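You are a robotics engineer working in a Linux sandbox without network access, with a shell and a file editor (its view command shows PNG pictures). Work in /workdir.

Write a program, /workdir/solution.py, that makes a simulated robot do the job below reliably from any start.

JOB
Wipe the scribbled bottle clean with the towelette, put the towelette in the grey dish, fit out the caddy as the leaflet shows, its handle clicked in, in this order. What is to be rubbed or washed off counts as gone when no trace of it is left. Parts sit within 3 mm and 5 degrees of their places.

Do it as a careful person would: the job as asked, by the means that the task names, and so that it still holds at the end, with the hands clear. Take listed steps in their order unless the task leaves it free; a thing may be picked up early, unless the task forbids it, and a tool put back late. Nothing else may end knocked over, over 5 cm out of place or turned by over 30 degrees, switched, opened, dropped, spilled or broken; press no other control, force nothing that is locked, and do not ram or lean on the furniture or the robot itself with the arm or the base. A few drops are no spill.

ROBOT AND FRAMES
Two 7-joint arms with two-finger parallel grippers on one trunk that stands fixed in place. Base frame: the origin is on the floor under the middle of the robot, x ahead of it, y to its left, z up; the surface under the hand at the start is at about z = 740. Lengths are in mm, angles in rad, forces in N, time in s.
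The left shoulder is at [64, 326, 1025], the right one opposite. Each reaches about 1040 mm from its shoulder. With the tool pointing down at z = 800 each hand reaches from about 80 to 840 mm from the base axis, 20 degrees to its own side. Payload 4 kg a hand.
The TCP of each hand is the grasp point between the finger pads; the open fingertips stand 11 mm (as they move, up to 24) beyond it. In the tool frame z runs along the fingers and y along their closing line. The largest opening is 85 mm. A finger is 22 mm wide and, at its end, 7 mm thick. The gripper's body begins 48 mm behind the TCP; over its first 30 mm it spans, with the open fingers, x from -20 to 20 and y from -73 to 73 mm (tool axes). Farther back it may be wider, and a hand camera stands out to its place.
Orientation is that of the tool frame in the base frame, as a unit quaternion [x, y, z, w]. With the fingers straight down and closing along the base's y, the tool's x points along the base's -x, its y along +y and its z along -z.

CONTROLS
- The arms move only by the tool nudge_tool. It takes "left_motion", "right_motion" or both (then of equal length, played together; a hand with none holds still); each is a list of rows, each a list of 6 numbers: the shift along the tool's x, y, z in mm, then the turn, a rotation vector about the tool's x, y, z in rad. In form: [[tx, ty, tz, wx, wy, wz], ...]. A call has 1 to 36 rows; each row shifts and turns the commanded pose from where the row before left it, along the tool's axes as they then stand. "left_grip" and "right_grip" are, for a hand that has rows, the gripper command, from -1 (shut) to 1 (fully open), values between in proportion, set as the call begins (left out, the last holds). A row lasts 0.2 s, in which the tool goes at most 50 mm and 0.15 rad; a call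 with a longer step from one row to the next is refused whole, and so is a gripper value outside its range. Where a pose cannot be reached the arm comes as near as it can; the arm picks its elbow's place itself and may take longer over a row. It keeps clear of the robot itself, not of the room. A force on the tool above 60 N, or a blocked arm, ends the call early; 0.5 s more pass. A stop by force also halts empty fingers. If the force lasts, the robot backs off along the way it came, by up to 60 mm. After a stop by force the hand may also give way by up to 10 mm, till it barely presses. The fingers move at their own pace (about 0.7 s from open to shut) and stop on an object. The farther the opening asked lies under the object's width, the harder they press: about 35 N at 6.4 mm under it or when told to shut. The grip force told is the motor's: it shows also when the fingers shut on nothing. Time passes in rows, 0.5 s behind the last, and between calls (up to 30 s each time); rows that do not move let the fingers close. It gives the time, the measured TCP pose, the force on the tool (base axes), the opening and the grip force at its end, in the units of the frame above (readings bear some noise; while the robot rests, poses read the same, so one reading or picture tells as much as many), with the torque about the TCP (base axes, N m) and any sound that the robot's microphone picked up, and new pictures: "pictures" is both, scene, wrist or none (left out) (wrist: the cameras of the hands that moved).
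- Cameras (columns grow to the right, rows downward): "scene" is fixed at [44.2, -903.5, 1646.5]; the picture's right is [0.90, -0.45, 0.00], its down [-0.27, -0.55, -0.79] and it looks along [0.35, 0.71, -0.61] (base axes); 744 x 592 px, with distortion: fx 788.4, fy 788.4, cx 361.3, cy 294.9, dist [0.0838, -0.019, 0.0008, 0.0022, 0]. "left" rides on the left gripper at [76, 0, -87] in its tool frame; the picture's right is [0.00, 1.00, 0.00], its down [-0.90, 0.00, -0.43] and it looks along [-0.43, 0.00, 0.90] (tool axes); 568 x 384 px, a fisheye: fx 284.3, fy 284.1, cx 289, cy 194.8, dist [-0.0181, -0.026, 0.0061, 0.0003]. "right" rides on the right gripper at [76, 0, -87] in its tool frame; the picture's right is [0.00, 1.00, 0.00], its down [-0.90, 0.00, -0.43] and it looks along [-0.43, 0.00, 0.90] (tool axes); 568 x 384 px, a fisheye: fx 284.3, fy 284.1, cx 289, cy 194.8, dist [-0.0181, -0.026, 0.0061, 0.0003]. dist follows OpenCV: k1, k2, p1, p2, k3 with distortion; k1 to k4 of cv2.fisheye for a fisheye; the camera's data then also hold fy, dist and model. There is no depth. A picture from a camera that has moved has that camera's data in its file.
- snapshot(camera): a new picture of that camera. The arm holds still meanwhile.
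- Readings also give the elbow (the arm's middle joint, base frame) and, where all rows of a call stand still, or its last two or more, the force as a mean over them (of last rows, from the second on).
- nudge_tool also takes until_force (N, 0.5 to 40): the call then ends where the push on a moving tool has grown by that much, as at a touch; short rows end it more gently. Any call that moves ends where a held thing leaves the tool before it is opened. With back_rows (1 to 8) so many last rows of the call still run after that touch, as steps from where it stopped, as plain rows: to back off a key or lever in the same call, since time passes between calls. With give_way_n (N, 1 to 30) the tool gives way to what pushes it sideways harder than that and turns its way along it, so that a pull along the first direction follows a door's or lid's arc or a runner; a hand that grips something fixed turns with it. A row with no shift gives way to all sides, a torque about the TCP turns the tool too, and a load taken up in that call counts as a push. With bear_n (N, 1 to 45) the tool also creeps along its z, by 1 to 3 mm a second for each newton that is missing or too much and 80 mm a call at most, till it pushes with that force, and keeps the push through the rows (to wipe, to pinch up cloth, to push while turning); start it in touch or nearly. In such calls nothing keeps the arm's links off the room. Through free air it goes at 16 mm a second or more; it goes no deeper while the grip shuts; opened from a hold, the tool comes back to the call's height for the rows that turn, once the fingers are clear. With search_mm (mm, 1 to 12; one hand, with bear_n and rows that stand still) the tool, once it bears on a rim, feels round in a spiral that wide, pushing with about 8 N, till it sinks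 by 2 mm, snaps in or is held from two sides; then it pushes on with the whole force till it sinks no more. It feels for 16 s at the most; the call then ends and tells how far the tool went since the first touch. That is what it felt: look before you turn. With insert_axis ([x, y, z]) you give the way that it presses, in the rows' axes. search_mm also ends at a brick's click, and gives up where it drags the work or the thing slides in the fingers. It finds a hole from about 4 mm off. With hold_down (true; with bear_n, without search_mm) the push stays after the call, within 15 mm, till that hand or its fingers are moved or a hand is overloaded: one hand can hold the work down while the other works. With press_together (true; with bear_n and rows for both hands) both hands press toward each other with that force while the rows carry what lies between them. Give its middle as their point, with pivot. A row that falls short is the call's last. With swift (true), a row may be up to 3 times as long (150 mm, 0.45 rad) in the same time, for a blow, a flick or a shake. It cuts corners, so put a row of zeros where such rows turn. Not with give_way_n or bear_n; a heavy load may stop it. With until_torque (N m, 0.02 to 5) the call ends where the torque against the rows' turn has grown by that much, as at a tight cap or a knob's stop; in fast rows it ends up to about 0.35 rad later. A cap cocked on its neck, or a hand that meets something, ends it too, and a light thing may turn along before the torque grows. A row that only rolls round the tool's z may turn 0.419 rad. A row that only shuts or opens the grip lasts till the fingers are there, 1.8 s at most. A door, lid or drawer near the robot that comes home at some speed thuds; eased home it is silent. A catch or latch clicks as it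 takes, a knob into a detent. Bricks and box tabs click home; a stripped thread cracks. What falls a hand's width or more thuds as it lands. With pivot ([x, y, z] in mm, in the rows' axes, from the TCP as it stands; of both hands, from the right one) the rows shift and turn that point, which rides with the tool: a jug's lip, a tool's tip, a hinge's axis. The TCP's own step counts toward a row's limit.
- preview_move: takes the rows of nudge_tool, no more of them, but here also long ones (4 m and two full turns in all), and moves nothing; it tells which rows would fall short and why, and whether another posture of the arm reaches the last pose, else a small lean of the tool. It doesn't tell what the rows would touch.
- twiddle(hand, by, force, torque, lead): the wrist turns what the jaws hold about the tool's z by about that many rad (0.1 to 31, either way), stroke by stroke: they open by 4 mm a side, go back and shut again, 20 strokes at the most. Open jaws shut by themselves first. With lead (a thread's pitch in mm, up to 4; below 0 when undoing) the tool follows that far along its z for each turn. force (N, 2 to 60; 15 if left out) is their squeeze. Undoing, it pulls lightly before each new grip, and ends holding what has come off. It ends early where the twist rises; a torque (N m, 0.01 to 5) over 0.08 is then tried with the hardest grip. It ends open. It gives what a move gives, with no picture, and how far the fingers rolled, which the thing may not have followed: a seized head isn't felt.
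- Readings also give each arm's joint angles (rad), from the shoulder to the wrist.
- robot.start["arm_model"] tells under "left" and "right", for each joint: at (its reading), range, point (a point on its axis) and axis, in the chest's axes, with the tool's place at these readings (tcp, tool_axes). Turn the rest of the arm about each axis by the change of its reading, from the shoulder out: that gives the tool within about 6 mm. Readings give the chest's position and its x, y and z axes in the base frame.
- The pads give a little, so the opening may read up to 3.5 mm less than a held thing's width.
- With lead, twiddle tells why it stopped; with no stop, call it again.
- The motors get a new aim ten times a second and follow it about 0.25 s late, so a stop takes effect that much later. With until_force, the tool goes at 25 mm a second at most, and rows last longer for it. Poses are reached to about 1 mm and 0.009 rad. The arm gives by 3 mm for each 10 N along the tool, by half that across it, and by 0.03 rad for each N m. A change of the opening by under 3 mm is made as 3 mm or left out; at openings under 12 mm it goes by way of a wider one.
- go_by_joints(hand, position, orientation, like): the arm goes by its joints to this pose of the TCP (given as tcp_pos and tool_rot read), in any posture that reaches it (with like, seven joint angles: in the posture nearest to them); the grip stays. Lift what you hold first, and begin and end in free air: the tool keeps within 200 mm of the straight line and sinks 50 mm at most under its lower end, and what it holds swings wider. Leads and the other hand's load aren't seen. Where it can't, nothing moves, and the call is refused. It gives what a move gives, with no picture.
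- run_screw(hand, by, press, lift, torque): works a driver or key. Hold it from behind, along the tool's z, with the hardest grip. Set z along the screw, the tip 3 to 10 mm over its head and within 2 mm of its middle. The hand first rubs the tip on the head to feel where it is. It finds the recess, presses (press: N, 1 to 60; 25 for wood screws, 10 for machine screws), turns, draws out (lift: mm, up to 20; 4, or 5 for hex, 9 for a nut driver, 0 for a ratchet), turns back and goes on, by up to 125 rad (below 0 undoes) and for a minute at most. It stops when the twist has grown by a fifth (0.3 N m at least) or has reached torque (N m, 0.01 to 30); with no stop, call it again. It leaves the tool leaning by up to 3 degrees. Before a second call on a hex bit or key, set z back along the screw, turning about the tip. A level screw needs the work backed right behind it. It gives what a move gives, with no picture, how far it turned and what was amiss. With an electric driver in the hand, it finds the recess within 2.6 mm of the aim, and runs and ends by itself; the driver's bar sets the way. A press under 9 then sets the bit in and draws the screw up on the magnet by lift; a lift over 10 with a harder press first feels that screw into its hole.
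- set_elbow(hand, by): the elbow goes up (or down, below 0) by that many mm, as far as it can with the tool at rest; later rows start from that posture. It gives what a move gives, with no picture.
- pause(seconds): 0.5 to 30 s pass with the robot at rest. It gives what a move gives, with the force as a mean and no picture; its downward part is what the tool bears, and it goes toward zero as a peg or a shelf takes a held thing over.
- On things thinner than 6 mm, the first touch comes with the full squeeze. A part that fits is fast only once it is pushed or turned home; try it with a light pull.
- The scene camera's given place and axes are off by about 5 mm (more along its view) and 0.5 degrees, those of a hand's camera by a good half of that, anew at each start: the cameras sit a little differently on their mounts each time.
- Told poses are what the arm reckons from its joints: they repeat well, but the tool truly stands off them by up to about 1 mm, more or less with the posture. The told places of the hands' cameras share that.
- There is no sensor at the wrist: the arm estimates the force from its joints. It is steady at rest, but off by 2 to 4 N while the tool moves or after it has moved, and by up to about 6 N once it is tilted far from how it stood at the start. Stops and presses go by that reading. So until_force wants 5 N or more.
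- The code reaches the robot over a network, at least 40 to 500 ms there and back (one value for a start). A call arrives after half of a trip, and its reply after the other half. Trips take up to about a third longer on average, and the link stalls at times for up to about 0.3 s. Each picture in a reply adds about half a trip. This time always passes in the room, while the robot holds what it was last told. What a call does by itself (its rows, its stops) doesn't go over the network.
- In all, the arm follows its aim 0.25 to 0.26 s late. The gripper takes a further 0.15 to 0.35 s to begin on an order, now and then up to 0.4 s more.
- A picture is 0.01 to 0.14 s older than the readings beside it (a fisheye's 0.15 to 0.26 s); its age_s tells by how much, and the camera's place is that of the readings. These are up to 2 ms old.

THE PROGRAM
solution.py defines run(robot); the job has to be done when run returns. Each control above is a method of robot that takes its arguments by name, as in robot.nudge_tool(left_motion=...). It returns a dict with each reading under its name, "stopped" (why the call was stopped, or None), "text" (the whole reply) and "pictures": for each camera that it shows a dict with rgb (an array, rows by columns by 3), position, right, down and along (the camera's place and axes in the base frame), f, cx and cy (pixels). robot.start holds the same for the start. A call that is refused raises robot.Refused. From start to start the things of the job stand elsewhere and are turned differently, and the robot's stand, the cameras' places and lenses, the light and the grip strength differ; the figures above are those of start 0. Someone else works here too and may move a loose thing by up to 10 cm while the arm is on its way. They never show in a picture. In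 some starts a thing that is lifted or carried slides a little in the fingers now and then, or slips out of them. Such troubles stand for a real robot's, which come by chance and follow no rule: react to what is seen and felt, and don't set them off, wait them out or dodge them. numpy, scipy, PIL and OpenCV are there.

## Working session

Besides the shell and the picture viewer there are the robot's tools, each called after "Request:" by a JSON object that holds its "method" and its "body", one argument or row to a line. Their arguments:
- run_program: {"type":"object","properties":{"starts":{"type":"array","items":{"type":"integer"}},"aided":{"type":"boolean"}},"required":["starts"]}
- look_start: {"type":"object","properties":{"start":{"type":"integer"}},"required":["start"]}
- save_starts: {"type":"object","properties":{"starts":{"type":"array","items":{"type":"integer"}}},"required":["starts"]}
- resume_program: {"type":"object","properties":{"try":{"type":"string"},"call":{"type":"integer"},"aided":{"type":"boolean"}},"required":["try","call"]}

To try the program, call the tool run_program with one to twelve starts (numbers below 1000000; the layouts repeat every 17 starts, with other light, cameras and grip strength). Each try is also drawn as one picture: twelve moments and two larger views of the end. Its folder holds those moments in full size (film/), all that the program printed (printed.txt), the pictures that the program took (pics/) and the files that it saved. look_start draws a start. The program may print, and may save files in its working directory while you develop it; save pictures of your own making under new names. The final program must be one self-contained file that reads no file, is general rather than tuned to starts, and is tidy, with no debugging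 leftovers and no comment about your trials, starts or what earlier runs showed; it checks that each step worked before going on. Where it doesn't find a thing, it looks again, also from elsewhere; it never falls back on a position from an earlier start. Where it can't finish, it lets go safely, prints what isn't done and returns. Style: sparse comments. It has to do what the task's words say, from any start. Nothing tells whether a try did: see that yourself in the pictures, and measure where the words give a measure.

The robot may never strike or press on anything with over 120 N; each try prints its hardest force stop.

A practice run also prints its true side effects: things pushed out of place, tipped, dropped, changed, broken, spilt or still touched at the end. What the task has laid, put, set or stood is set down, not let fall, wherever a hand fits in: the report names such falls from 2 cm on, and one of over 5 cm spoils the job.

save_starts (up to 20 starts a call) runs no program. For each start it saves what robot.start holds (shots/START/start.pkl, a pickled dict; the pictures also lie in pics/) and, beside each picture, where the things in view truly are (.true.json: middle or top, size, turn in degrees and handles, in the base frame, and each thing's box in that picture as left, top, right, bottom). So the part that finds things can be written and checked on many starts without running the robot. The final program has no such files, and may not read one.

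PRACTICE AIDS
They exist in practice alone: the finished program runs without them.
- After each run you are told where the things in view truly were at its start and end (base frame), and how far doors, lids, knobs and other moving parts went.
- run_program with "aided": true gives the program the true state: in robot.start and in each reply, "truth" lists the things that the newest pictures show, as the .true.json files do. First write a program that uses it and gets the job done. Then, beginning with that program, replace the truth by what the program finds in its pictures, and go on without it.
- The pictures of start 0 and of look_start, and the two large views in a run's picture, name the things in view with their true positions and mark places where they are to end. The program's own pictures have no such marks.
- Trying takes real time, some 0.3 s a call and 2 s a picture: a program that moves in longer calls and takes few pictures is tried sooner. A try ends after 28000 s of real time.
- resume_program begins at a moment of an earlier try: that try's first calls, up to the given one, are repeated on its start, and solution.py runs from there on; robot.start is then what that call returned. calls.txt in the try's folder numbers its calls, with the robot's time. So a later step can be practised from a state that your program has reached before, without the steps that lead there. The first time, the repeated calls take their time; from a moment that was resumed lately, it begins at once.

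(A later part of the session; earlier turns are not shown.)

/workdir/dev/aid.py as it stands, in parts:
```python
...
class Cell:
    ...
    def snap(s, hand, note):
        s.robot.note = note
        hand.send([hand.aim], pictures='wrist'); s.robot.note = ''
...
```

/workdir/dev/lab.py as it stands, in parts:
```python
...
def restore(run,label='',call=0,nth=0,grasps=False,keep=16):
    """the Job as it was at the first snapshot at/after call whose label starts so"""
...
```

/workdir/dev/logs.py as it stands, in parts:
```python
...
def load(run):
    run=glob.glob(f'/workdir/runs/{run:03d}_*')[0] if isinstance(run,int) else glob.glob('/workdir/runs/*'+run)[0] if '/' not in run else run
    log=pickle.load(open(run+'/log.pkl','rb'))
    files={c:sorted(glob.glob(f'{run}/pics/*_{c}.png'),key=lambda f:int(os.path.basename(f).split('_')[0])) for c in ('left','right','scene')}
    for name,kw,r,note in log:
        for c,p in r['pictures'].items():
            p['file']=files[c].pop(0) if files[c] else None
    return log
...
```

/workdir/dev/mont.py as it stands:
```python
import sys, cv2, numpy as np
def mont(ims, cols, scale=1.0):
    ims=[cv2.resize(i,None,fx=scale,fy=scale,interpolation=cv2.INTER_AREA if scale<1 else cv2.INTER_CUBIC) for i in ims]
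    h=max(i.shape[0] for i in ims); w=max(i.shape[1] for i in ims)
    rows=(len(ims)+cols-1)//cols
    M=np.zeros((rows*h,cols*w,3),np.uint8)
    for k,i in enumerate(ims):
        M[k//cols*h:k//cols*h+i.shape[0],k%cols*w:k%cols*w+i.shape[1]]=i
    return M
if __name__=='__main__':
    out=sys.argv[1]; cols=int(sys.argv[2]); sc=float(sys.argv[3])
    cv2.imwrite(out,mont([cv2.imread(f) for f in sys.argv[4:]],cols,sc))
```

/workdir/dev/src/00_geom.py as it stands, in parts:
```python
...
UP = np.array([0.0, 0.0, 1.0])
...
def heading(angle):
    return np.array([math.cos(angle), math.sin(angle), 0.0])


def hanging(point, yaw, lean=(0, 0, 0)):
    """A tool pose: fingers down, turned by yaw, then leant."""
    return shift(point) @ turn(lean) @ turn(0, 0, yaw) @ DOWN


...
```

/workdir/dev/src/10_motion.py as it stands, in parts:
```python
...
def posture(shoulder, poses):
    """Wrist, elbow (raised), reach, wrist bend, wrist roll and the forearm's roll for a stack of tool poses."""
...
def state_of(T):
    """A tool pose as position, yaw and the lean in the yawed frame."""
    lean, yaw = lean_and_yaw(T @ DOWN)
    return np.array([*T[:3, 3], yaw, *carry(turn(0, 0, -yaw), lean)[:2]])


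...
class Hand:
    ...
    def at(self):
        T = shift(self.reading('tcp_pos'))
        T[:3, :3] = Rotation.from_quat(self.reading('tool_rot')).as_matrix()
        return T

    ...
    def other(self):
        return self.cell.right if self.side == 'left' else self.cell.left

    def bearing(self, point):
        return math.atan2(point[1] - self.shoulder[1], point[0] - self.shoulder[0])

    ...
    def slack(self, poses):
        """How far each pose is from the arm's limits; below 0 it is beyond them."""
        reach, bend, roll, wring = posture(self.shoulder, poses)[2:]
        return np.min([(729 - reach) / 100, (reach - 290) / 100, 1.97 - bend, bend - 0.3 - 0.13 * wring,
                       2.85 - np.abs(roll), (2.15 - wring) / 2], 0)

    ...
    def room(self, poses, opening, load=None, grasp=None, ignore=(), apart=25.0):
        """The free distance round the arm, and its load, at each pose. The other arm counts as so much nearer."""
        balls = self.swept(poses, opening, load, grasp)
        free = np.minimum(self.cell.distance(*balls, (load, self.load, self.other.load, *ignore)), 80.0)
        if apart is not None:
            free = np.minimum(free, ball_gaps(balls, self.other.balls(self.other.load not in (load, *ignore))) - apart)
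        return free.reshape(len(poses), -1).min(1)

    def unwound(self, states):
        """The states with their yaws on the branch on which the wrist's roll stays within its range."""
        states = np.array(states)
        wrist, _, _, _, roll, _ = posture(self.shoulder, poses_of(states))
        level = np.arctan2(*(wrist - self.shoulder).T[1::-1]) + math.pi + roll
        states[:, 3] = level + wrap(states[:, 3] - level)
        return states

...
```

```bash
cd /workdir/dev; cat > /tmp/b.py <<'E'
import sys; sys.path.insert(0,"/workdir/dev")
from lab import *
J=restore('018_start108','recover',76,keep=1); h=J.left
for lean in (-0.4,-0.2,0,0.2,0.4):
  for z in (11,130,180):
    T=hanging((363,340,740+z+25),1.57,lean*np.cross(heading(h.bearing((363,340))),UP))[None]
    print(lean,z,np.round(np.ravel(posture(h.shoulder,T)[2:]),2),h.slack(T))
for run,a,b in (('018_start109',36,52),('018_start105',58,66)):
    log=load(run)
    for i in range(a,b):
        n,kw,r,note=log[i]; s='left'
        if s+'_motion' in kw or kw.get('hand')==s: print(i,n[:5],note[:10],len(kw.get(s+'_motion',[])),np.round(r[s+'_tcp_pos']),np.round(r[s+'_joint angles'],1),np.round(r[s+'_elbow']),np.round(r['right_elbow']),[l[60:230] for l in r['text'].splitlines() if 'reach' in l])
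E
python3 /tmp/b.py
```

```text
-0.4 11 [425.25   0.88  -1.6    0.  ] [0.58]
-0.4 130 [451.28   1.21  -1.6    0.  ] [0.76]
-0.4 180 [470.84   1.36  -1.6    0.  ] [0.61]
-0.2 11 [368.73   0.6   -1.6    0.  ] [0.3]
-0.2 130 [403.88   0.99  -1.6    0.  ] [0.69]
-0.2 180 [427.77   1.15  -1.6    0.  ] [0.82]
0 11 [309.2    0.29  -1.6    0.  ] [-0.01]
0 130 [352.48   0.74  -1.6    0.  ] [0.44]
0 180 [380.42   0.93  -1.6    0.  ] [0.63]
0.2 11 [247.78   0.09   1.54   3.14] [-0.62]
0.2 130 [297.59   0.48  -1.6    0.  ] [0.08]
0.2 180 [329.27   0.69  -1.6    0.  ] [0.39]
0.4 11 [186.23   0.58   1.54   3.14] [-1.04]
0.4 130 [239.79   0.17  -1.6    0.  ] [-0.5]
0.4 180 [274.84   0.43  -1.6    0.  ] [-0.15]
42 nudge rub  24 [ 573. -173.  872.] [ 0.6  1.1 -0.1  0.8 -0.5  1.2 -1.7] [ 376.  142. 1229.] [ 315. -525. 1297.] []
43 nudge rub  7 [ 565. -238.  846.] [ 0.6  1.4  0.5  0.  -1.1  1.6 -1.9] [ 397.   84. 1079.] [ 315. -524. 1297.] ['w 7 (row 7: joint 4 at its end (1 is at the shoulder); short by 13.0 mm and 0.0 rad)']
44 nudge  24 [ 430.  460. 1071.] [-0.1  0.6  0.8  1.2 -0.5  2.  -0.4] [ 297.  360. 1371.] [ 315. -524. 1297.] []
58 nudge rub  14 [ 510. -329.  830.] [ 0.9  1.1  0.2  0.7 -0.5  0.9 -2.3] [ 295.   29. 1202.] [ 289. -637. 1199.] []
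59 nudge rub  14 [ 502. -330.  830.] [ 1.   1.1  0.2  0.9 -0.5  0.8 -2.3] [ 274.   23. 1218.] [ 289. -637. 1199.] []
60 nudge rub  14 [ 495. -331.  829.] [ 1.   1.1  0.2  0.9 -0.5  0.7 -2.4] [ 253.   16. 1228.] [ 289. -637. 1199.] []
61 nudge rub  8 [ 499. -225.  877.] [ 0.8  0.9  0.1  1.2 -0.5  0.8 -2.1] [ 277.   97. 1300.] [ 289. -636. 1200.] []
63 nudge rub  1 [ 501. -228.  879.] [ 0.8  0.9  0.1  1.2 -0.5  0.8 -2.2] [ 278.   94. 1296.] [ 289. -636. 1200.] []
64 nudge rub  7 [ 533. -292.  831.] [ 0.8  1.2  0.1  0.5 -0.6  1.2 -2.2] [ 350.   55. 1158.] [ 289. -637. 1200.] []
65 nudge rub  2 [ 535. -302.  815.] [ 0.8  1.3  0.1  0.4 -0.6  1.2 -2.3] [ 352.   49. 1139.] [ 289. -637. 1200.] []
```

```bash
cd /workdir/dev; grep -vE "track caddy|close_on|lower|check_grasp|hunt|NOWAY" ../runs/018_start100/out.txt | sed -n '15,120p' | cut -c1-125 | awk 'NR<48 || NR>62'| head -75
```

```text
    hand cream [ 365. -167.  800.] y71 t0 ERR [-0.1 -0.4 -0. ] -0.2 t0
    deodorant [412. -45. 796.] y101 t0 ERR [-0.5 -0.6 -0.1] -0.8 t0
    talc [ 396. -281.  797.] y101 t0 ERR [-0.2 -0.9  0.1] -14.7 t0
[20] find_scribble 
 [23] track conditioner bottle -> [586 -148 806] y-118 t0 ERR [0.5 -0.4 0.1] 0.8 t0
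 [23] marked -> (0, 0)
 [23] marked -> None
 [25] track conditioner bottle -> [585 -148 806] y-118 t0 ERR [0.2 -0.5 0.3] 0.6 t0
 [25] marked -> None
 [25] marked -> (1654, 865)
= -> [585 -148 806] y62 t0 ERR [0.2 -0.5 0.3] 0.6 t0
[25] plan conditioner bottle -> (goal right <wipe c0.5 w54> [508 -292 754] None)
[25] take_towelette 
[33] plan conditioner bottle -> (goal right <wipe c0.5 w54> [404 208 754] None)
[33] take right conditioner bottle <wipe c0.5 w54>
 [35] track conditioner bottle -> [585 -149 806] y60 t0 ERR [-0.3 -0.5 0.4] -0.9 t0
[45] rub 
 [46] marked -> (1494, 894)
 [58] marked -> (0, 815)
 [70] marked -> (0, 484)
[70] set_down right
 [78] track conditioner bottle -> [420 61 806] y-180 t0 ERR [0.6 -1.4 0 ] -0.9 t0
[81] track dish -> [414 390 751] y-90 t0 ERR [0.6 0.2 -0.1] 0.2 t0
[83] drop_towelette 
 [90] track dish -> [414 390 751] y-90 t0 ERR [0.5 0.2 -0.1] 0.1 t0
[88] towelette_in_dish -> True
[90] plan long divider -> (goal left <seat c0.0 w39> [570 86 744] None)
[90] take left long divider <seat c0.0 w39>
 [92] track long divider -> [660 416 783] y-107 t0 ERR [0.4 -0.1 -0.1] 0.4 t0
[98] seat left
[110] plan first short divider -> (goal left <seat c0.0 w39> [576 49 744] None)
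[110] take left first short divider <seat c0.0 w39>
 [112] track first short divider -> [622 427 783] y-107 t0 ERR [-0 -0.5 -0.2] 0.2 t0
[117] seat left
[125] plan second short divider -> (goal left <seat c0.0 w39> [566 125 744] None)
[125] take left second short divider <seat c0.0 w39>
 [127] track second short divider -> [584 439 783] y-107 t0 ERR [0.8 0.1 -0.2] 0.4 t0
[132] seat left
[141] plan conditioner bottle -> (goal left <seat c0.0 w32> [595 169 744] None)
[141] take left conditioner bottle <seat c0.0 w32>
 [143] track conditioner bottle -> [419 61 806] y-178 t0 ERR [-0.1 -0.7 -0.1] 1.2 t0
[148] seat left
 [163] track conditioner bottle -> [595 170 810] y-82 t0 ERR [0.1 0.6 -0.3] 0.9 t0 misfit 1.1 0.2
[159] inspect conditioner bottle -> True
[163] read_label hair oil
 [165] track hair oil -> [599 -238 804] y-61 t0 ERR [0.6 -0.3 0.1] -126.2 t0
 [167] track hair oil -> [598 -239 804] y79 t0 ERR [0.2 -0.8 0.2] 13.8 t0
[215] take left hand cream <seat c0.0 w14>
 [217] track hand cream -> [365 -167 800] y72 t0 ERR [0.3 -0.1 0.2] 0.8 t0
 [221] close_gently left <seat c0.0 w14> -> 13.1 24.9 [0.9 -0.8 1.4]
[224] seat left
Trying again: the left hand was stopped: stopped in row 32 (left hand): the held thing left the tool; the commanded pose is n
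[225] recover 
 [226] doubt hand cream ->
[226] locate hand cream
 [230] doubt dish ->
= -> [454 247 756] y-28 t90 ERR [2.6 3.4 3.5] -1.4 t99
[230] locate dish
= -> [416 404 751] y97 t0 ERR [0.3 -0.7 -0.2] -0.4 t0
[234] plan hand cream -> (rest left <carry c2.0 w41> [520 -300 740] None)
[234] take left hand cream <carry c2.0 w41>
 [236] track hand cream -> [452 248 757] y-26 t90 ERR [1.1 3.5 3.5] 0.7 t99
 [238] close_gently left <carry c2.0 w41> -> 36.5 19.8 [0.3 -1.3 0.6]
[245] set_down left
  [248] side_view left
  [253] side_view left
Trying again: the hand cream sits badly in the fingers
[256] recover 
[257] plan hand cream -> (rest left <carry c2.0 w41> [500 260 740] None)
[257] set_down left
Trying again: no free way for the left hand
[257] recover 
[258] plan hand cream -> (rest left <carry c2.0 w41> [500 260 740] None)
[258] set_down left
Trying again: no free way for the left hand
```

```bash
cd /workdir/dev; sed -n '/\[245\] set_down/,/\[257\] recover/p' ../runs/018_start100/out.txt | cut -c1-170|head -9; cat > /tmp/b.py <<'E'
import sys; sys.path.insert(0,"/workdir/dev")
from lab import *
for run,c in (('018_start100',257),('018_start109',50),('018_start105',76)):
    J=restore(run,'noway',c,keep=1); side,g=J.snap['goal']; h=getattr(J,side); b=(h.opening,h.load,h.grasp)
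    print(run,h.other.busy,h.other.at[:3,3].round())
    for T in (h.aim,g): print('  ',state_of(T).round(2),np.round(np.ravel(posture(h.shoulder,T[None])[2:]),2),h.slack(T[None]),h.room(T[None],*b,apart=None),h.room(T[None],*b,apart=0.0))
    print('  ',h.unwound([state_of(h.aim),state_of(g)])[:,3])
E
python3 /tmp/b.py
```

```text
[245] set_down left
  [248] side_view left
 [248] check_grasp left -> [520 -301 839] y180 t9 ERR [0.3 2.6 -0.9] 5.8 t9 slid [-1.8 -0.7 2.4] [-0.2 -8.7 0.1]
  [253] side_view left
 [253] check_grasp left -> [520 -301 845] y179 t3 ERR [1.2 1.2 1.2] 4.9 t1 slid [-0.5 -1.3 3.5] [-1.6 -6.8 -1.5]
Trying again: the hand cream sits badly in the fingers
[256] recover 
[257] plan hand cream -> (rest left <carry c2.0 w41> [500 260 740] None)
[257] set_down left
018_start100 False [ 430. -460. 1069.]
   [ 519.32 -286.63  849.21    1.57    0.      1.45] [570.3    1.18  -2.69   2.05] [0.05] [21.01] [21.01]
   [488.67 269.3  848.05   2.35  -0.04   1.42] [286.65   1.51   2.67   1.8 ] [-0.03] [41.74] [41.74]
   [1.57 8.63]
018_start109 True [ 530. -297.  800.]
   [ 429.9   460.1  1069.7    -1.93   -0.1    -0.51] [607.25   1.86   0.7    0.25] [0.11] [80.] [80.]
   [ 573.74 -173.41  877.28   -1.91   -0.     -0.51] [682.1    1.23   1.64   0.53] [0.47] [37.81] [37.81]
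   [4.35 4.37]
018_start105 True [ 575. -352.  804.]
   [ 429.9   460.   1069.8    -1.46   -0.01   -0.44] [551.11   1.58   1.01   0.37] [0.39] [80.] [80.]
   [ 541.83 -223.21  876.69   -1.32    0.     -0.52] [612.75   0.68   2.28   0.44] [0.33] [16.95] [16.95]
   [4.82 4.96]
```

```bash
cd /workdir/dev; ls; wc -l src/*; cat src/10_motion.py
```

```text
aid.py
base.py
build.sh
devlog.py
e1.py
e2.py
e3.py
e4.py
e5.py
e6.py
ed.py
hook.py
lab.py
logs.py
mont.py
nowipe.py
onlywipe.py
ortho.py
rep.py
showclass.py
src
t
train.py
   154 src/00_geom.py
   353 src/10_motion.py
   239 src/20_things.py
   108 src/22_grasps.py
    31 src/25_palette.py
   155 src/30_vision.py
   355 src/35_finding.py
   348 src/40_cell.py
   269 src/50_plan.py
   232 src/55_handling.py
   281 src/60_wiping.py
   224 src/70_fitting.py
    73 src/80_main.py
  2822 total

# ---------------------------------------------------------------- the arms

UPPER_ARM, FOREARM, HAND_LENGTH = 420.8, 314.5, 309.5
FULL_OPENING = 85.3
ROW_MM, ROW_RAD = 47.0, 0.142


def tip_reach(opening):
    """How far the fingertips stand beyond the TCP."""
    return math.sqrt(57.15 ** 2 - (opening / 2 - 5.1) ** 2) - 32.0


def hand_balls(opening):
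    """Balls (x, y, z, radius) that fill the gripper, its camera and the wrist."""
    w, tip = opening / 2, tip_reach(opening)
    knuckle = np.array([w + 23, tip - 49])
    crank = np.array([np.interp(opening, (0, 38, 85), v) for v in ((55, 61, 62), (-63, -71, -85))])
    finger = [(x, w + 3.5, tip - 3.5, 3.5) for x in (-7.5, 0, 7.5)]
    finger += [(x, w + 6.5, tip - s, 6.5) for x in (-5, 5) for s in (12, 20, 28, 36)]
    finger += [(x, *(knuckle + t * (crank - knuckle)), 8.5) for x in (-4, 4) for t in (0, .33, .66, 1)]
    finger += [(x, w + 9 + t * (4 - w), tip - 46 - t * (tip + 38), 8) for x in (-10, 10) for t in (0, .3, .6)]
    finger += [(0, 12, -63, 15), (0, 22, -84, 20), (0, 24, -116, 14), (21, 12, -116, 14), (-21, 12, -116, 14),
               (62, 28, -157, 22)]
    middle = [(82, 0, -99, 20), (52, 0, -116, 11), (62, 0, -157, 22), (-42, 0, -98, 21), (0, 0, -135, 39),
              (0, 0, -172, 41), (0, 0, -212, 41), (0, 0, -255, 46), (0, 0, -305, 55)]
    finger = np.array(finger)
    return np.vstack([finger, finger * (1, -1, 1, 1), middle])


def limb_balls(shoulder, elbow, wrist):
    steps = np.linspace(0, 1, 6)[:-1, None]
    points = np.concatenate([a[..., None, :] + steps * (b - a)[..., None, :]
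                             for a, b in ((np.broadcast_to(shoulder, elbow.shape), elbow), (elbow, wrist))], -2)
    return points, np.full(points.shape[-2], 58.0)


def posture(shoulder, poses):
    """Wrist, elbow (raised), reach, wrist bend, wrist roll and the forearm's roll for a stack of tool poses."""
    z = poses[:, :3, 2]
    wrist = poses[:, :3, 3] - HAND_LENGTH * z
    reach = np.linalg.norm(wrist - shoulder, axis=1)
    out = (wrist - shoulder) / reach[:, None]
    span = np.minimum(reach, UPPER_ARM + FOREARM - 0.1)
    along = (UPPER_ARM ** 2 - FOREARM ** 2 + span ** 2) / (2 * span)
    height = np.sqrt(np.maximum(UPPER_ARM ** 2 - along ** 2, 0))
    elbow = shoulder + along[:, None] * out + height[:, None] * unit(UP - out * out[:, 2:])
    forearm, across = unit(wrist - elbow), unit(np.cross(UP, out))
    fore = np.einsum('ni,nij->nj', forearm, poses[:, :3, :3])
    wring = np.abs(np.arctan2((z * across).sum(1), (z * np.cross(across, forearm)).sum(1)))
    return wrist, elbow, reach, np.arccos(np.clip(fore[:, 2], -1, 1)), np.arctan2(fore[:, 1], fore[:, 0]), wring


def resampled(keys, speed=1.0):
    """One pose a row along a chain of poses, eased in and out."""
    lengths = [max(d / ROW_MM, a / ROW_RAD) for d, a in (gap(A, B) for A, B in zip(keys, keys[1:]))]
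    marks = np.concatenate([[0], np.cumsum(lengths)])
    steps = []
    while sum(steps) < marks[-1] or not steps:
        n = len(steps) + 1
        steps = [min(speed, 0.3 * (min(i, n - 1 - i) + 1)) for i in range(n)]
    poses = []
    for s in np.cumsum(steps) * marks[-1] / sum(steps):
        i = min(np.searchsorted(marks, s, side='right') - 1, len(lengths) - 1)
        poses.append(between(keys[i], keys[i + 1], min((s - marks[i]) / max(lengths[i], 1e-9), 1.0)))
    return poses


def state_of(T):
    """A tool pose as position, yaw and the lean in the yawed frame."""
    lean, yaw = lean_and_yaw(T @ DOWN)
    return np.array([*T[:3, 3], yaw, *carry(turn(0, 0, -yaw), lean)[:2]])


def poses_of(states):
    spins = Rotation.from_rotvec(states[:, 3:4] * UP) * Rotation.from_rotvec(np.c_[states[:, 4:], np.zeros(len(states))])
    return stacked(spins, states[:, :3]) @ DOWN


class Hand:
    """One arm: readings, moves, and the search for free ways."""

    def __init__(self, cell, side):
        self.cell, self.side = cell, side
        start = cell.robot.start
        foot = start['arm_model'][side]['point'][0]
        self.shoulder = np.array(start['chest position']) + (foot[0], foot[1], 0)
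        self.sign = 1 if side == 'left' else -1
        self.aim = self.at
        self.load = None
        self.grasp = None
        self.hold = None
        self.pinch = 0.0
        self.busy = False
        self.astray = False
        self.wary = False

    def reading(self, name):
        return self.cell.reply[f'{self.side}_{name}']

    @property
    def at(self):
        T = shift(self.reading('tcp_pos'))
        T[:3, :3] = Rotation.from_quat(self.reading('tool_rot')).as_matrix()
        return T

    @property
    def opening(self):
        return self.reading('opening')

    @property
    def force(self):
        return np.array(self.reading('wrist_force'))

    @property
    def other(self):
        return self.cell.right if self.side == 'left' else self.cell.left

    def bearing(self, point):
        return math.atan2(point[1] - self.shoulder[1], point[0] - self.shoulder[0])

    def send(self, poses, width=None, **options):
        """Runs one row for each pose. Returns why it stopped, if it did."""
        for first in range(0, len(poses), 36):
            rows = []
            for T in poses[first:first + 36]:
                step = inverse(self.aim) @ T
                rows.append([round(float(v), 5) for v in (*step[:3, 3], *rotvec(step))])
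                self.aim = T
            order = {f'{self.side}_motion': rows}
            if width is not None:
                order[f'{self.side}_grip'] = float(np.clip(2 * width / FULL_OPENING - 1, -1, 1))
            reply = self.cell.call('nudge_tool', **order, **options)
            why = reply['stopped'] or ('out of reach' in reply['text'] and 'out of reach')
            distance, angle = gap(self.aim, self.at)
            if why or distance > 2.2 or angle > 0.02:
                self.aim = self.at
            if why:
                return why
        return None

    def line(self, *keys, speed=1.0, **options):
        """Goes straight from pose to pose, slowing down at each."""
        legs = zip((self.aim, *keys), keys)
        return self.send([T for leg in legs for T in resampled(leg, speed)], **options)

    def move(self, *keys, **options):
        why = self.line(*keys, **options)
        if why:
            raise Trouble(f'the {self.side} hand was stopped: {why}')

    def grip(self, width):
        self.send([self.aim], width)

    def settle(self, goal, mm=0.7, rad=0.005, tries=4):
        """Corrects the pose until the reading is that near to the goal."""
        for _ in range(tries):
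            distance, angle = gap(self.at, goal)
            if distance <= mm and angle <= rad:
                return
            self.aim = between(self.aim, self.at, 0.5) if distance > 1.2 or angle > 0.009 else self.aim
            self.line(goal)

    def holding(self):
        """Whether the load is still between the fingers."""
        if self.reading('finger_force') < 8:
            self.send([self.aim] * 4)
        return self.opening > self.pinch

    def insist(self):
        if not self.holding():
            raise Trouble(f'the {self.load.name} has slipped out of the {self.side} hand')

    def mind_elbow(self):
        sag = posture(self.shoulder, self.at[None])[1][0, 2] - self.reading('elbow')[2]
        if sag > 50:
            self.cell.call('set_elbow', hand=self.side, by=float(sag))

    def mind_wrist(self):
        """Undoes a wrist that has flipped over or wound itself up."""
        wring, bend = self.reading('joint angles')[4:6]
        if bend < 0 or abs(wring) > 2.7:
            with contextlib.suppress(Trouble):
                self.park()
            self.reset(self.aim if self.parked else self.rest)

    def reset(self, goal):
        """Goes to a pose by the joints, into the posture that the planning assumes."""
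        bend, roll = posture(self.shoulder, goal[None])[3:5]
        like = [-self.sign * self.bearing(goal[:3, 3]), 0.3, 0.0, 1.4, 0.0, bend[0], -self.sign * roll[0]]
        self.cell.call('go_by_joints', hand=self.side, position=goal[:3, 3].tolist(),
                       orientation=Rotation.from_matrix(goal[:3, :3]).as_quat().tolist(),
                       like=[float(v) for v in like])
        self.aim = goal if gap(goal, self.at)[0] < 3 else self.at

    def balls(self, loaded=True):
        """Middles and radii of balls that fill this arm and its load as they stand."""
        T, hand = self.at, self.outline(self.opening, self.load if loaded else None, self.grasp)
        limb, radii = limb_balls(self.shoulder, np.array(self.reading('elbow')), carry(T, (0, 0, -HAND_LENGTH)))
        return np.vstack([carry(T, hand[:, :3]), limb]), np.concatenate([hand[:, 3], radii])

    @staticmethod
    def outline(opening, load=None, grasp=None):
        balls = hand_balls(opening)
        if load is None:
            return balls
        return np.vstack([balls, np.c_[carry(inverse(grasp), load.balls[:, :3]), load.balls[:, 3]]])

    def slack(self, poses):
        """How far each pose is from the arm's limits; below 0 it is beyond them."""
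        reach, bend, roll, wring = posture(self.shoulder, poses)[2:]
        return np.min([(729 - reach) / 100, (reach - 290) / 100, 1.97 - bend, bend - 0.3 - 0.13 * wring,
                       2.85 - np.abs(roll), (2.15 - wring) / 2], 0)

    def swept(self, poses, opening, load=None, grasp=None):
        """Middles and radii of balls that fill this arm and its load at all of the poses."""
        balls = self.outline(opening, load, grasp)
        wrist, elbow = posture(self.shoulder, poses)[:2]
        limb, limb_radii = limb_balls(self.shoulder, elbow, wrist)
        points = np.concatenate([carry(poses, balls[:, :3]), limb[:, 3:]], 1)
        return points.reshape(-1, 3), np.tile(np.concatenate([balls[:, 3], limb_radii[3:]]), len(poses))

    def room(self, poses, opening, load=None, grasp=None, ignore=(), apart=25.0):
        """The free distance round the arm, and its load, at each pose. The other arm counts as so much nearer."""
        balls = self.swept(poses, opening, load, grasp)
        free = np.minimum(self.cell.distance(*balls, (load, self.load, self.other.load, *ignore)), 80.0)
        if apart is not None:
            free = np.minimum(free, ball_gaps(balls, self.other.balls(self.other.load not in (load, *ignore))) - apart)
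        return free.reshape(len(poses), -1).min(1)

    def unwound(self, states):
        """The states with their yaws on the branch on which the wrist's roll stays within its range."""
        states = np.array(states)
        wrist, _, _, _, roll, _ = posture(self.shoulder, poses_of(states))
        level = np.arctan2(*(wrist - self.shoulder).T[1::-1]) + math.pi + roll
        states[:, 3] = level + wrap(states[:, 3] - level)
        return states

    def waypoints(self, a, b, count):
        """States to go by: over both ends at several heights, round them, and scattered along the way."""
        rng = np.random.default_rng(count)
        states = [np.r_[p[:2], z, q[3:]] for p in (a, b) for q in (a, b)
                  for z in (p[2] + 25, *np.arange(min(a[2], b[2]) + 45, 1150, 45)) if z > p[2]]
        states += [p + rng.normal(size=(count // 4, 6)) * (70, 70, 50, 0.3, 0.1, 0.1) for p in (a, b)]
        hub = self.shoulder + (390, -self.sign * 130, 0)
        share, turned, leant, drawn, rise = rng.random((5, count, 1))
        points = a[:3] + share * (b[:3] - a[:3]) + rng.normal(size=(count, 3)) * (90, 90, 0)
        points += drawn ** 3 * (hub - points) + rise ** 3 * (1150 - points[:, 2:]) * UP
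        turns = a[3:] + turned * (b[3:] - a[3:])
        turns[:, 1:] *= np.clip(3 * leant - 1, 0, 1)
        turns[count // 2:] += rng.normal(size=(count - count // 2, 3)) * (0.6, 0.25, 0.25)
        return self.unwound(np.vstack([*states, np.c_[points, turns]]))

    def route(self, start, goal, opening, load=None, grasp=None, apart=25.0):
        """The legs of a short free way within reach, or None. A load gets room to slide down, if there is any."""
        roomy = load and self.way(start, goal, (opening, load, grasp), apart, 38.0, 0.5, (110,))
        return roomy or self.way(start, goal, (opening, load, grasp), apart, 14.0, 0.12, (70, 260))

    def way(self, start, goal, burden, apart, margin, ramp, counts):
        a, b = self.unwound([state_of(start), state_of(goal)])
        tight = self.room(np.array([start, goal]), *burden, apart=apart) - 1.5
        least = min(0.0, self.slack(np.array([start, goal])).min() - 0.02)

        def passable(poses):
            away = np.linalg.norm(poses[:, None, :3, 3] - (a[:3], b[:3]), axis=-1)
            wanted = np.minimum((tight + np.maximum(0.12 * away, ramp * (away - 25))).min(1), margin)
            return self.room(poses, *burden, apart=apart) >= wanted

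        def leg(p, q):
            n = math.ceil(max(np.linalg.norm(q[:3] - p[:3]) / 16, np.linalg.norm(q[3:] - p[3:]) / 0.09, 1))
            poses = poses_of(np.linspace(p, q, n + 1))
            if self.slack(poses).min() < least or np.abs(np.diff(posture(self.shoulder, poses)[4])).max() > 1:
                return None
            return poses if passable(poses[n // 8::max(n // 4, 1)]).all() and passable(poses).all() else None

        direct = leg(a, np.r_[b[:3], a[3] + wrap(b[3] - a[3]), b[4:]])
        if direct is not None:
            return [direct]
        for count in counts:
            states = self.waypoints(a, b, count)
            states = states[self.slack(poses_of(states)) >= least]
            states = np.vstack([a, b, states[passable(poses_of(states))] if len(states) else states])
            length = np.linalg.norm(states[:, None, :3] - states[:, :3], axis=-1) / ROW_MM
            angle = np.linalg.norm(states[:, None, 3:] - states[:, 3:], axis=-1) / ROW_RAD
            height = np.maximum(states[:, 2] - min(a[2], b[2]), 0) * (burden[1] is not None) / 160
            cost = (np.maximum(length, angle) + 0.3 * length) * (1 + height + height[:, None]) + 1.5
            legs = {}
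            while len(legs) < 3 * count:
                total, before = dijkstra(cost, indices=0, return_predecessors=True)
                chain = [1]
                if not np.isfinite(total[chain[0]]):
                    break
                while chain[0]:
                    chain.insert(0, before[chain[0]])
                steps = list(zip(chain, chain[1:]))
                for i, j in steps:
                    if (i, j) not in legs:
                        legs[i, j] = leg(states[i], states[j])
                    if legs[i, j] is None:
                        cost[i, j] = cost[j, i] = 0
                        break
                else:
                    return [legs[step] for step in steps]
        return None

    def travel(self, goal, width=None):
        """Goes to a pose along a free way; the other arm makes room unless it is at work."""
        self.mind_wrist()
        burden = max(self.opening, width or 0), self.load, self.grasp
        apart = 0.0 if self.other.busy else 25.0
        can_yield = not (self.other.busy or self.other.parked)
        cramped = self.room(goal[None], *burden)[0] < min(14, self.room(goal[None], *burden, apart=None)[0])
        way = None if cramped and can_yield else self.route(self.aim, goal, *burden, apart)
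        if way is None and can_yield:
            self.other.park()
            way = self.route(self.aim, goal, *burden, apart)
        if way is None:
            raise NoWay(f'no free way for the {self.side} hand')
        self.follow(way, width)

    def claim(self, poses, opening, ignore):
        """Has the other arm make room if it is in the way of these poses."""
        free = [self.room(poses, opening, ignore=ignore, apart=apart).min() for apart in (20.0, None)]
        if free[0] < min(free[1], 0):
            self.other.park()

    def follow(self, way, width=None):
        why = self.send([T for leg in way for T in resampled(leg)], width)
        if why:
            raise Trouble(f'the {self.side} hand was stopped: {why}')

    @property
    def rest(self):
        return hanging(self.shoulder + (370, self.sign * 130, 45), -self.sign * 1.6)

    @property
    def parked(self):
        return np.linalg.norm(self.at[:3, 3] - self.rest[:3, 3]) < 30

    def park(self):
        if self.parked:
            return
        point = self.rest[:3, 3]
        roll = posture(self.shoulder, self.aim[None])[4][0]
        goals = [hanging(point, self.bearing(point) + math.pi + float(np.clip(roll, -2, 2)))]
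        if self.load is not None:
            goals.insert(0, shift(point - self.aim[:3, 3]) @ self.aim)
        for goal in goals:
            way = self.slack(goal[None])[0] > 0 and self.route(self.aim, goal, self.opening, self.load, self.grasp)
            if way:
                return self.follow(way)
        raise NoWay(f'the {self.side} hand cannot get out of the way')
```

```bash
cd /workdir/dev; cat src/60_wiping.py
```

```text
# ---------------------------------------------------------------- wiping

SLOPE = math.radians(30)
STROKE = (32.0, 92.0)
CLOTH_PINCH = 3.0


def wiper(bottle_pose, x, z, height, spin):
    """The tool pose with the fingertips so high over a point of the bottle's front, leant to follow its curve."""
    face = frame((x, -16 - height, z), (0, 0, -1), unit((-0.009 * x, 1, 0)))
    return bottle_pose @ face @ turn(0, 0, spin) @ shift(0, 0, -tip_reach(CLOTH_PINCH))


class Wiper(Handler):
    """The right hand holds the bottle aslant on the table, and the left hand rubs it with the towelette."""

    def __init__(self, robot):
        super().__init__(robot)
        self.passes = 0
        self.clean = False

    def marked(self, view, pose):
        """The points (x, z) of scribble and of print on the bottle's front, or None if the view does not show it."""
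        response, clear = self.sights(self.scribbled, [view])[0].marks(pose)
        if clear[(FACE_Z > STROKE[0]) & (FACE_Z < STROKE[1])].mean() < 0.6:
            return None
        rows, columns = np.nonzero(ndimage.binary_opening(response > 0.12, np.ones((2, 2))))
        points = np.c_[FACE_X[columns], FACE_Z[rows]]
        return points[points[:, 1] > 26], points[np.abs(points[:, 1] - 18) < 8]

    def find_scribble(self):
        """Turns the model of the bottle so that its front is the marked side."""
        thing, blank = self.scribbled, []
        for face in sorted((np.eye(4), FLIP), key=lambda face: -(thing.pose @ face)[0, 1]):
            pose = thing.pose @ face
            points = carry(pose, [(x, -18, z) for x in (-12, 12) for z in (10, 45, 85)])
            view = self.peek(points, 200, (0.5, 0.75, 1.0), yaw_of(pose) - math.pi / 2)
            self.track(thing)
            for side in (np.eye(4), FLIP):
                marks = self.marked(view, thing.pose @ side)
                if marks and sum(map(len, marks)) > 300:
                    thing.pose, thing.front_known = thing.pose @ side, True
                    return
                blank += [side] if marks else []
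        if not blank:
            raise Trouble('the sides of the scribbled bottle cannot be seen')
        thing.pose, thing.front_known = thing.pose @ blank[0] @ FLIP, True

    def wiping_spin(self, pose):
        """How the left hand is best turned for a bottle in this pose, and what that costs."""
        best = np.inf, 0.0
        for spin in (0.0, 0.4, -0.4):
            poses = np.array([wiper(pose, 0, z, height, spin) for z, height in ((32, 0), (92, 0), (20, 90))])
            slack = self.left.slack(poses).min()
            if slack > 0.08:
                room = self.left.room(poses, CLOTH_PINCH, ignore=(self.scribbled, self.towelette), apart=None).min()
                cost = 5 * max(0.25 - slack, 0) + abs(spin) + (max(30 - room, 0) / 15 if room > 12 else np.inf)
                best = min(best, (cost, spin))
        return best

    def stations(self):
        """Poses for wiping, each with a cost that leaves the holding to the right hand."""
        thing, found = self.scribbled, []
        grasps = np.array([grasp.pose for grasp in thing.grasps if grasp.role == WIPE])
        poses = np.array([upright(x, y, TABLE, yaw) @ turn(SLOPE - math.pi / 2, 0, 0) @ shift(0, -16, 0)
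                          for x in range(330, 680, 25) for y in range(-300, 261, 25)
                          for yaw in np.arange(1.3, 4.6, 0.15)])
        slack = np.minimum(self.right.slack(poses @ grasps[0]), self.left.slack(poses @ wiper(np.eye(4), 0, 60, 0, 0)))
        keep = (self.inside_table(poses[:, :3, 3]) > 70) & (slack > 0.1)
        poses, slack = poses[keep], slack[keep]
        points = carry(poses, thing.balls[:, :3]).reshape(-1, 3)
        free = self.distance(points, np.tile(thing.balls[:, 3], len(poses)), (thing, self.towelette), 0.0)
        free = free.reshape(len(poses), -1).min(1)
        costs = np.maximum(70 - free, 0) / 25 + np.maximum(130 - self.inside_table(poses[:, :3, 3]), 0) / 80
        for k in np.argsort(costs + 5 * np.maximum(0.25 - slack, 0) + 0.5 * self.random.random(len(costs))):
            if free[k] > 25 and len(found) < 120:
                cost = costs[k] + self.wiping_spin(poses[k])[0]
                found += [(poses[k], np.array([[np.inf], [cost / 2]]))] if np.isfinite(cost) else []
        if not found:
            raise NoWay('there is no room for wiping')
        return found

    def wipe(self):
        """One move toward a clean bottle; tells whether it is clean."""
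        thing = self.scribbled
        if self.clean:
            return True
        try:
            if not thing.front_known and (self.holder(thing) or tilt_of(thing.pose) > 0.1):
                self.stand_up(thing)
                return False
            if not thing.front_known:
                self.find_scribble()
            move = self.plan(thing, self.stations(), 20.0, WIPE)
        except NoWay:
            if self.left.load is self.bundle:
                self.lay_towelette_aside()
            raise
        if move[0] == 'goal' and self.left.load is None:
            self.take_towelette()
        elif self.advance(thing, move):
            self.prop(move[3])
            self.rub()
        return False

    def prop(self, pose):
        """Rests the foot of the bottle on the table, to bear the rubbing."""
        self.hover(self.right, pose, 20.0)
        if self.lower(self.right, pose, 5) > 12:
            raise Trouble('something is in the way of the bottle')
        self.right.busy = True

    def scribble_left(self):
        """Follows the propped bottle, which gives a little in the fingers, and returns the marks on it."""
        hand, thing = self.right, self.scribbled
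        hand.insist()
        view = self.observe(hand)
        sights, pose = self.sights(thing, [view]), raised(thing.pose, TABLE - thing.pivot[2, 3])
        foot = frame(carry(pose, (0, 16, 0)), unit(pose[:3, 0] * (1, 1, 0)), UP)
        pose = self.adjust([(sights, pose, foot, PROPPED)], (9, 5, 3, 2))[0]
        marks = self.marked(view, pose)
        if marks is None or not self.borne_out(sights, pose):
            hand.wary = True
            raise Trouble('the bottle does not lie right for wiping')
        thing.pose, hand.grasp = pose, inverse(pose) @ hand.at
        return marks[0]

    def rub(self):
        """Rubs the whole front, then what is left until no trace shows, and then all of it once more."""
        thing, whole = self.scribbled, True
        marks = self.scribble_left()
        if len(marks) < 80 and not self.passes:
            thing.front_known = False
            raise Trouble('the scribble is not on this side')
        spin = self.wiping_spin(thing.pose)[1]
        while not self.clean:
            if self.passes == 14:
                raise GiveUp('the scribble does not come off')
            spare = len(marks) < 6
            if whole or spare:
                self.strokes(np.linspace(-13, 13, 5), STROKE, spin)
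            else:
                (x0, z0), (x1, z1) = np.percentile(marks, (3, 97), 0) + ((-3, -9), (3, 9))
                lanes = np.linspace(x0, x1, 2 + round((x1 - x0) / 8)) + (0, 1.5, -1.5)[self.passes % 3]
                self.strokes(lanes, np.clip((z0, z1), (STROKE[0], STROKE[0] + 15), (STROKE[1] - 15, STROKE[1])), spin)
            self.passes += 1
            marks, whole = self.scribble_left(), False
            self.clean = spare and len(marks) < 6
        self.right.busy = False

    def strokes(self, lanes, ends, spin):
        """Rubs to and fro along each lane; the rests at the ends let the push even out."""
        hand, pose = self.left, self.scribbled.pose
        away, start = wiper(pose, 0, 20, 90, spin), min(np.mean(ends), 60)
        hand.travel(away)
        hand.insist()
        hand.move(wiper(pose, lanes[0], start, 60, spin), wiper(pose, lanes[0], start, 18, spin), speed=0.4)
        try:
            if not hand.line(wiper(pose, lanes[0], start, -10, spin), until_force=5):
                raise Trouble('the towelette does not meet the bottle')
            for x in lanes:
                height = -16 - carry(inverse(pose) @ hand.aim, (0, 0, tip_reach(CLOTH_PINCH)))[1]
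                keys = [wiper(pose, x, z, height, spin) for z in (ends[1], ends[1], ends[0], ends[0], ends[1])]
                hand.move(*keys, speed=0.3, bear_n=8)
                self.right.insist()
        finally:
            hand.line(hand.aim @ shift(0, 0, -50), away, speed=0.5)
        hand.insist()

    def stand_up(self, thing):
        """One move toward a bottle that stands on the open table."""
        source = self.source(thing)
        for rests in (thing.rests[:1], thing.rests[1:]):
            carried = self.aside(source, rests)
            if carried:
                _, i, j, berth = carried
                self.advance(thing, ('rest', self.hands[i], source.grasps[j], berth.pose, None))
                return
        self.stuck = thing
        raise NoWay(f'there is no way to stand the {thing.name} up')

    def cloth_pose(self, point, yaw, period, opening, height):
        """The left tool over a point, with the fingertips so high and turned by yaw, as far as that matters."""
        poses = np.array([hanging((*point[:2], TABLE + height + tip_reach(opening)), yaw + k * period, lean)
                          for lean in [(0, 0, 0)] + [s * np.cross(heading(self.left.bearing(point)), UP)
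                                                     for s in (0.2, 0.4)]
                          for k in range(round(2 * math.pi / period))])
        slack = np.minimum(self.left.slack(poses), self.left.slack(raised(poses, 120)))
        room = self.left.room(raised(poses, 12), opening, ignore=(self.towelette,), apart=None)
        costs = 5 * np.maximum(0.3 - slack, 0) + np.maximum(12 - room, 0) / 5 + 20 * (1 + poses[:, 2, 2])
        costs[(slack < 0.02) | (room < 2)] = np.inf
        return poses[costs.argmin()] if np.isfinite(costs.min()) else None

    def take_towelette(self):
        """Pinches a fold up in the middle of the towelette."""
        hand, cloth = self.left, self.towelette
        for looked in (False, True):
            tool = self.cloth_pose(cloth.centre, yaw_of(cloth.pose), math.pi / 2, 50, 7)
            if tool is None:
                tool = self.cloth_pose(cloth.centre, 0.0, math.pi / 8, 50, 7)
            if tool is None:
                raise NoWay('the towelette is out of reach')
            hand.travel(raised(tool, 130), 50.0)
            if not looked:
                middle = self.cloth_heap(cloth.pose, [self.observe(hand)])
                if middle is None:
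                    self.doubt(cloth, self.count - 1)
                    raise Trouble('the towelette is not where it was')
                cloth.pose = upright(*middle[:2], TABLE, yaw_of(cloth.pose))
        hand.move(raised(tool, 20))
        hand.line(tool, speed=0.3, until_force=6)
        hand.send([hand.aim] * 5, bear_n=6)
        hand.send([hand.aim] * 7, 0.0, bear_n=6)
        hand.line(raised(hand.aim, 120), speed=0.6)
        if hand.opening < 0.7:
            self.doubt(cloth, self.count)
            raise Trouble('the towelette was not caught')
        hand.load, hand.pinch, cloth.pose = self.bundle, 0.45 * min(hand.opening, 2.0), None
        hand.grasp = shift(0, 0, 52 + tip_reach(CLOTH_PINCH)) @ DOWN

    def drop_towelette(self, tool, floor):
        """Lowers the towelette to the tool pose, lets go and looks at it."""
        hand = self.left
        hand.move(raised(tool, 40), speed=0.5)
        hand.line(tool, speed=0.3, until_force=8)
        hand.insist()
        hand.load = None
        hand.grip(50.0)
        self.towelette.moved(upright(*tool[:2, 3], floor, yaw_of(tool @ DOWN)), self.count, STANDING)
        hand.move(raised(tool, 140), speed=0.5)

    def lay_towelette_aside(self):
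        for spot, _ in self.free_spots(self.towelette):
            tool = self.cloth_pose(spot, 0.0, math.pi / 4, CLOTH_PINCH, 8)
            if tool is not None:
                self.left.travel(raised(tool, 100))
                self.drop_towelette(tool, TABLE)
                return

    def put_towelette_away(self):
        """One move toward the towelette in the dish; tells whether it lies there."""
        hand, dish = self.left, self.dish
        if hand.load is None:
            if self.towelette_in_dish():
                return True
            self.take_towelette()
        for looked in (False, True):
            tool = self.cloth_pose(dish.centre, yaw_of(dish.pose), math.pi, CLOTH_PINCH, 11)
            if tool is None:
                tool = self.cloth_pose(dish.centre, yaw_of(dish.pose), math.pi / 4, CLOTH_PINCH, 11)
            if tool is None:
                raise NoWay('the dish is out of reach')
            hand.travel(raised(tool, 100 if looked else 170))
            hand.insist()
            if not looked:
                self.observe(hand)
                self.track(dish, 1)
        self.drop_towelette(tool, TABLE + 3)
        return False

    def towelette_in_dish(self):
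        """Whether something bright covers the floor of the dish and nothing pale hangs over its rim."""
        dish, cloth = self.dish, self.towelette
        if np.linalg.norm(cloth.centre[:2] - dish.centre[:2]) > 70:
            return False
        view = self.peek(dish.centre, 270, (1.5, 1.3), ignore=(cloth, dish))
        dish.doubted = cloth.doubted = False
        self.track(dish, 1)
        x, y = np.meshgrid(np.arange(-124, 125, 2.0), np.arange(-102, 103, 2.0))
        points = np.dstack([x, y, np.full(x.shape, 22.0)])
        outside = box_distance(points, column(94.4, 72.2, -50, 90, 14))
        sight = Sight(view, dish, [thing for thing in self.things if thing not in (dish, cloth)])
        rgb, shown = sight.skin(dish.pose, points, UP)
        u, v, _ = view.project(carry(dish.pose, points))
        pale = (View.match[view.code(u, v), PALE] > 0.5) & (coarse(sight.trust, u, v) > 0.5) & (shown > 0)
        spilling = ndimage.binary_opening(pale & (outside > 4) & (outside < 24), np.ones((3, 3))).sum() * 4
        levels = rgb[(outside < -14) & (shown > 0), 1]
        covered = len(levels) and (levels > 1.22 * np.percentile(levels, 20)).mean() > 0.12
        return bool(covered) and spilling < 120
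```

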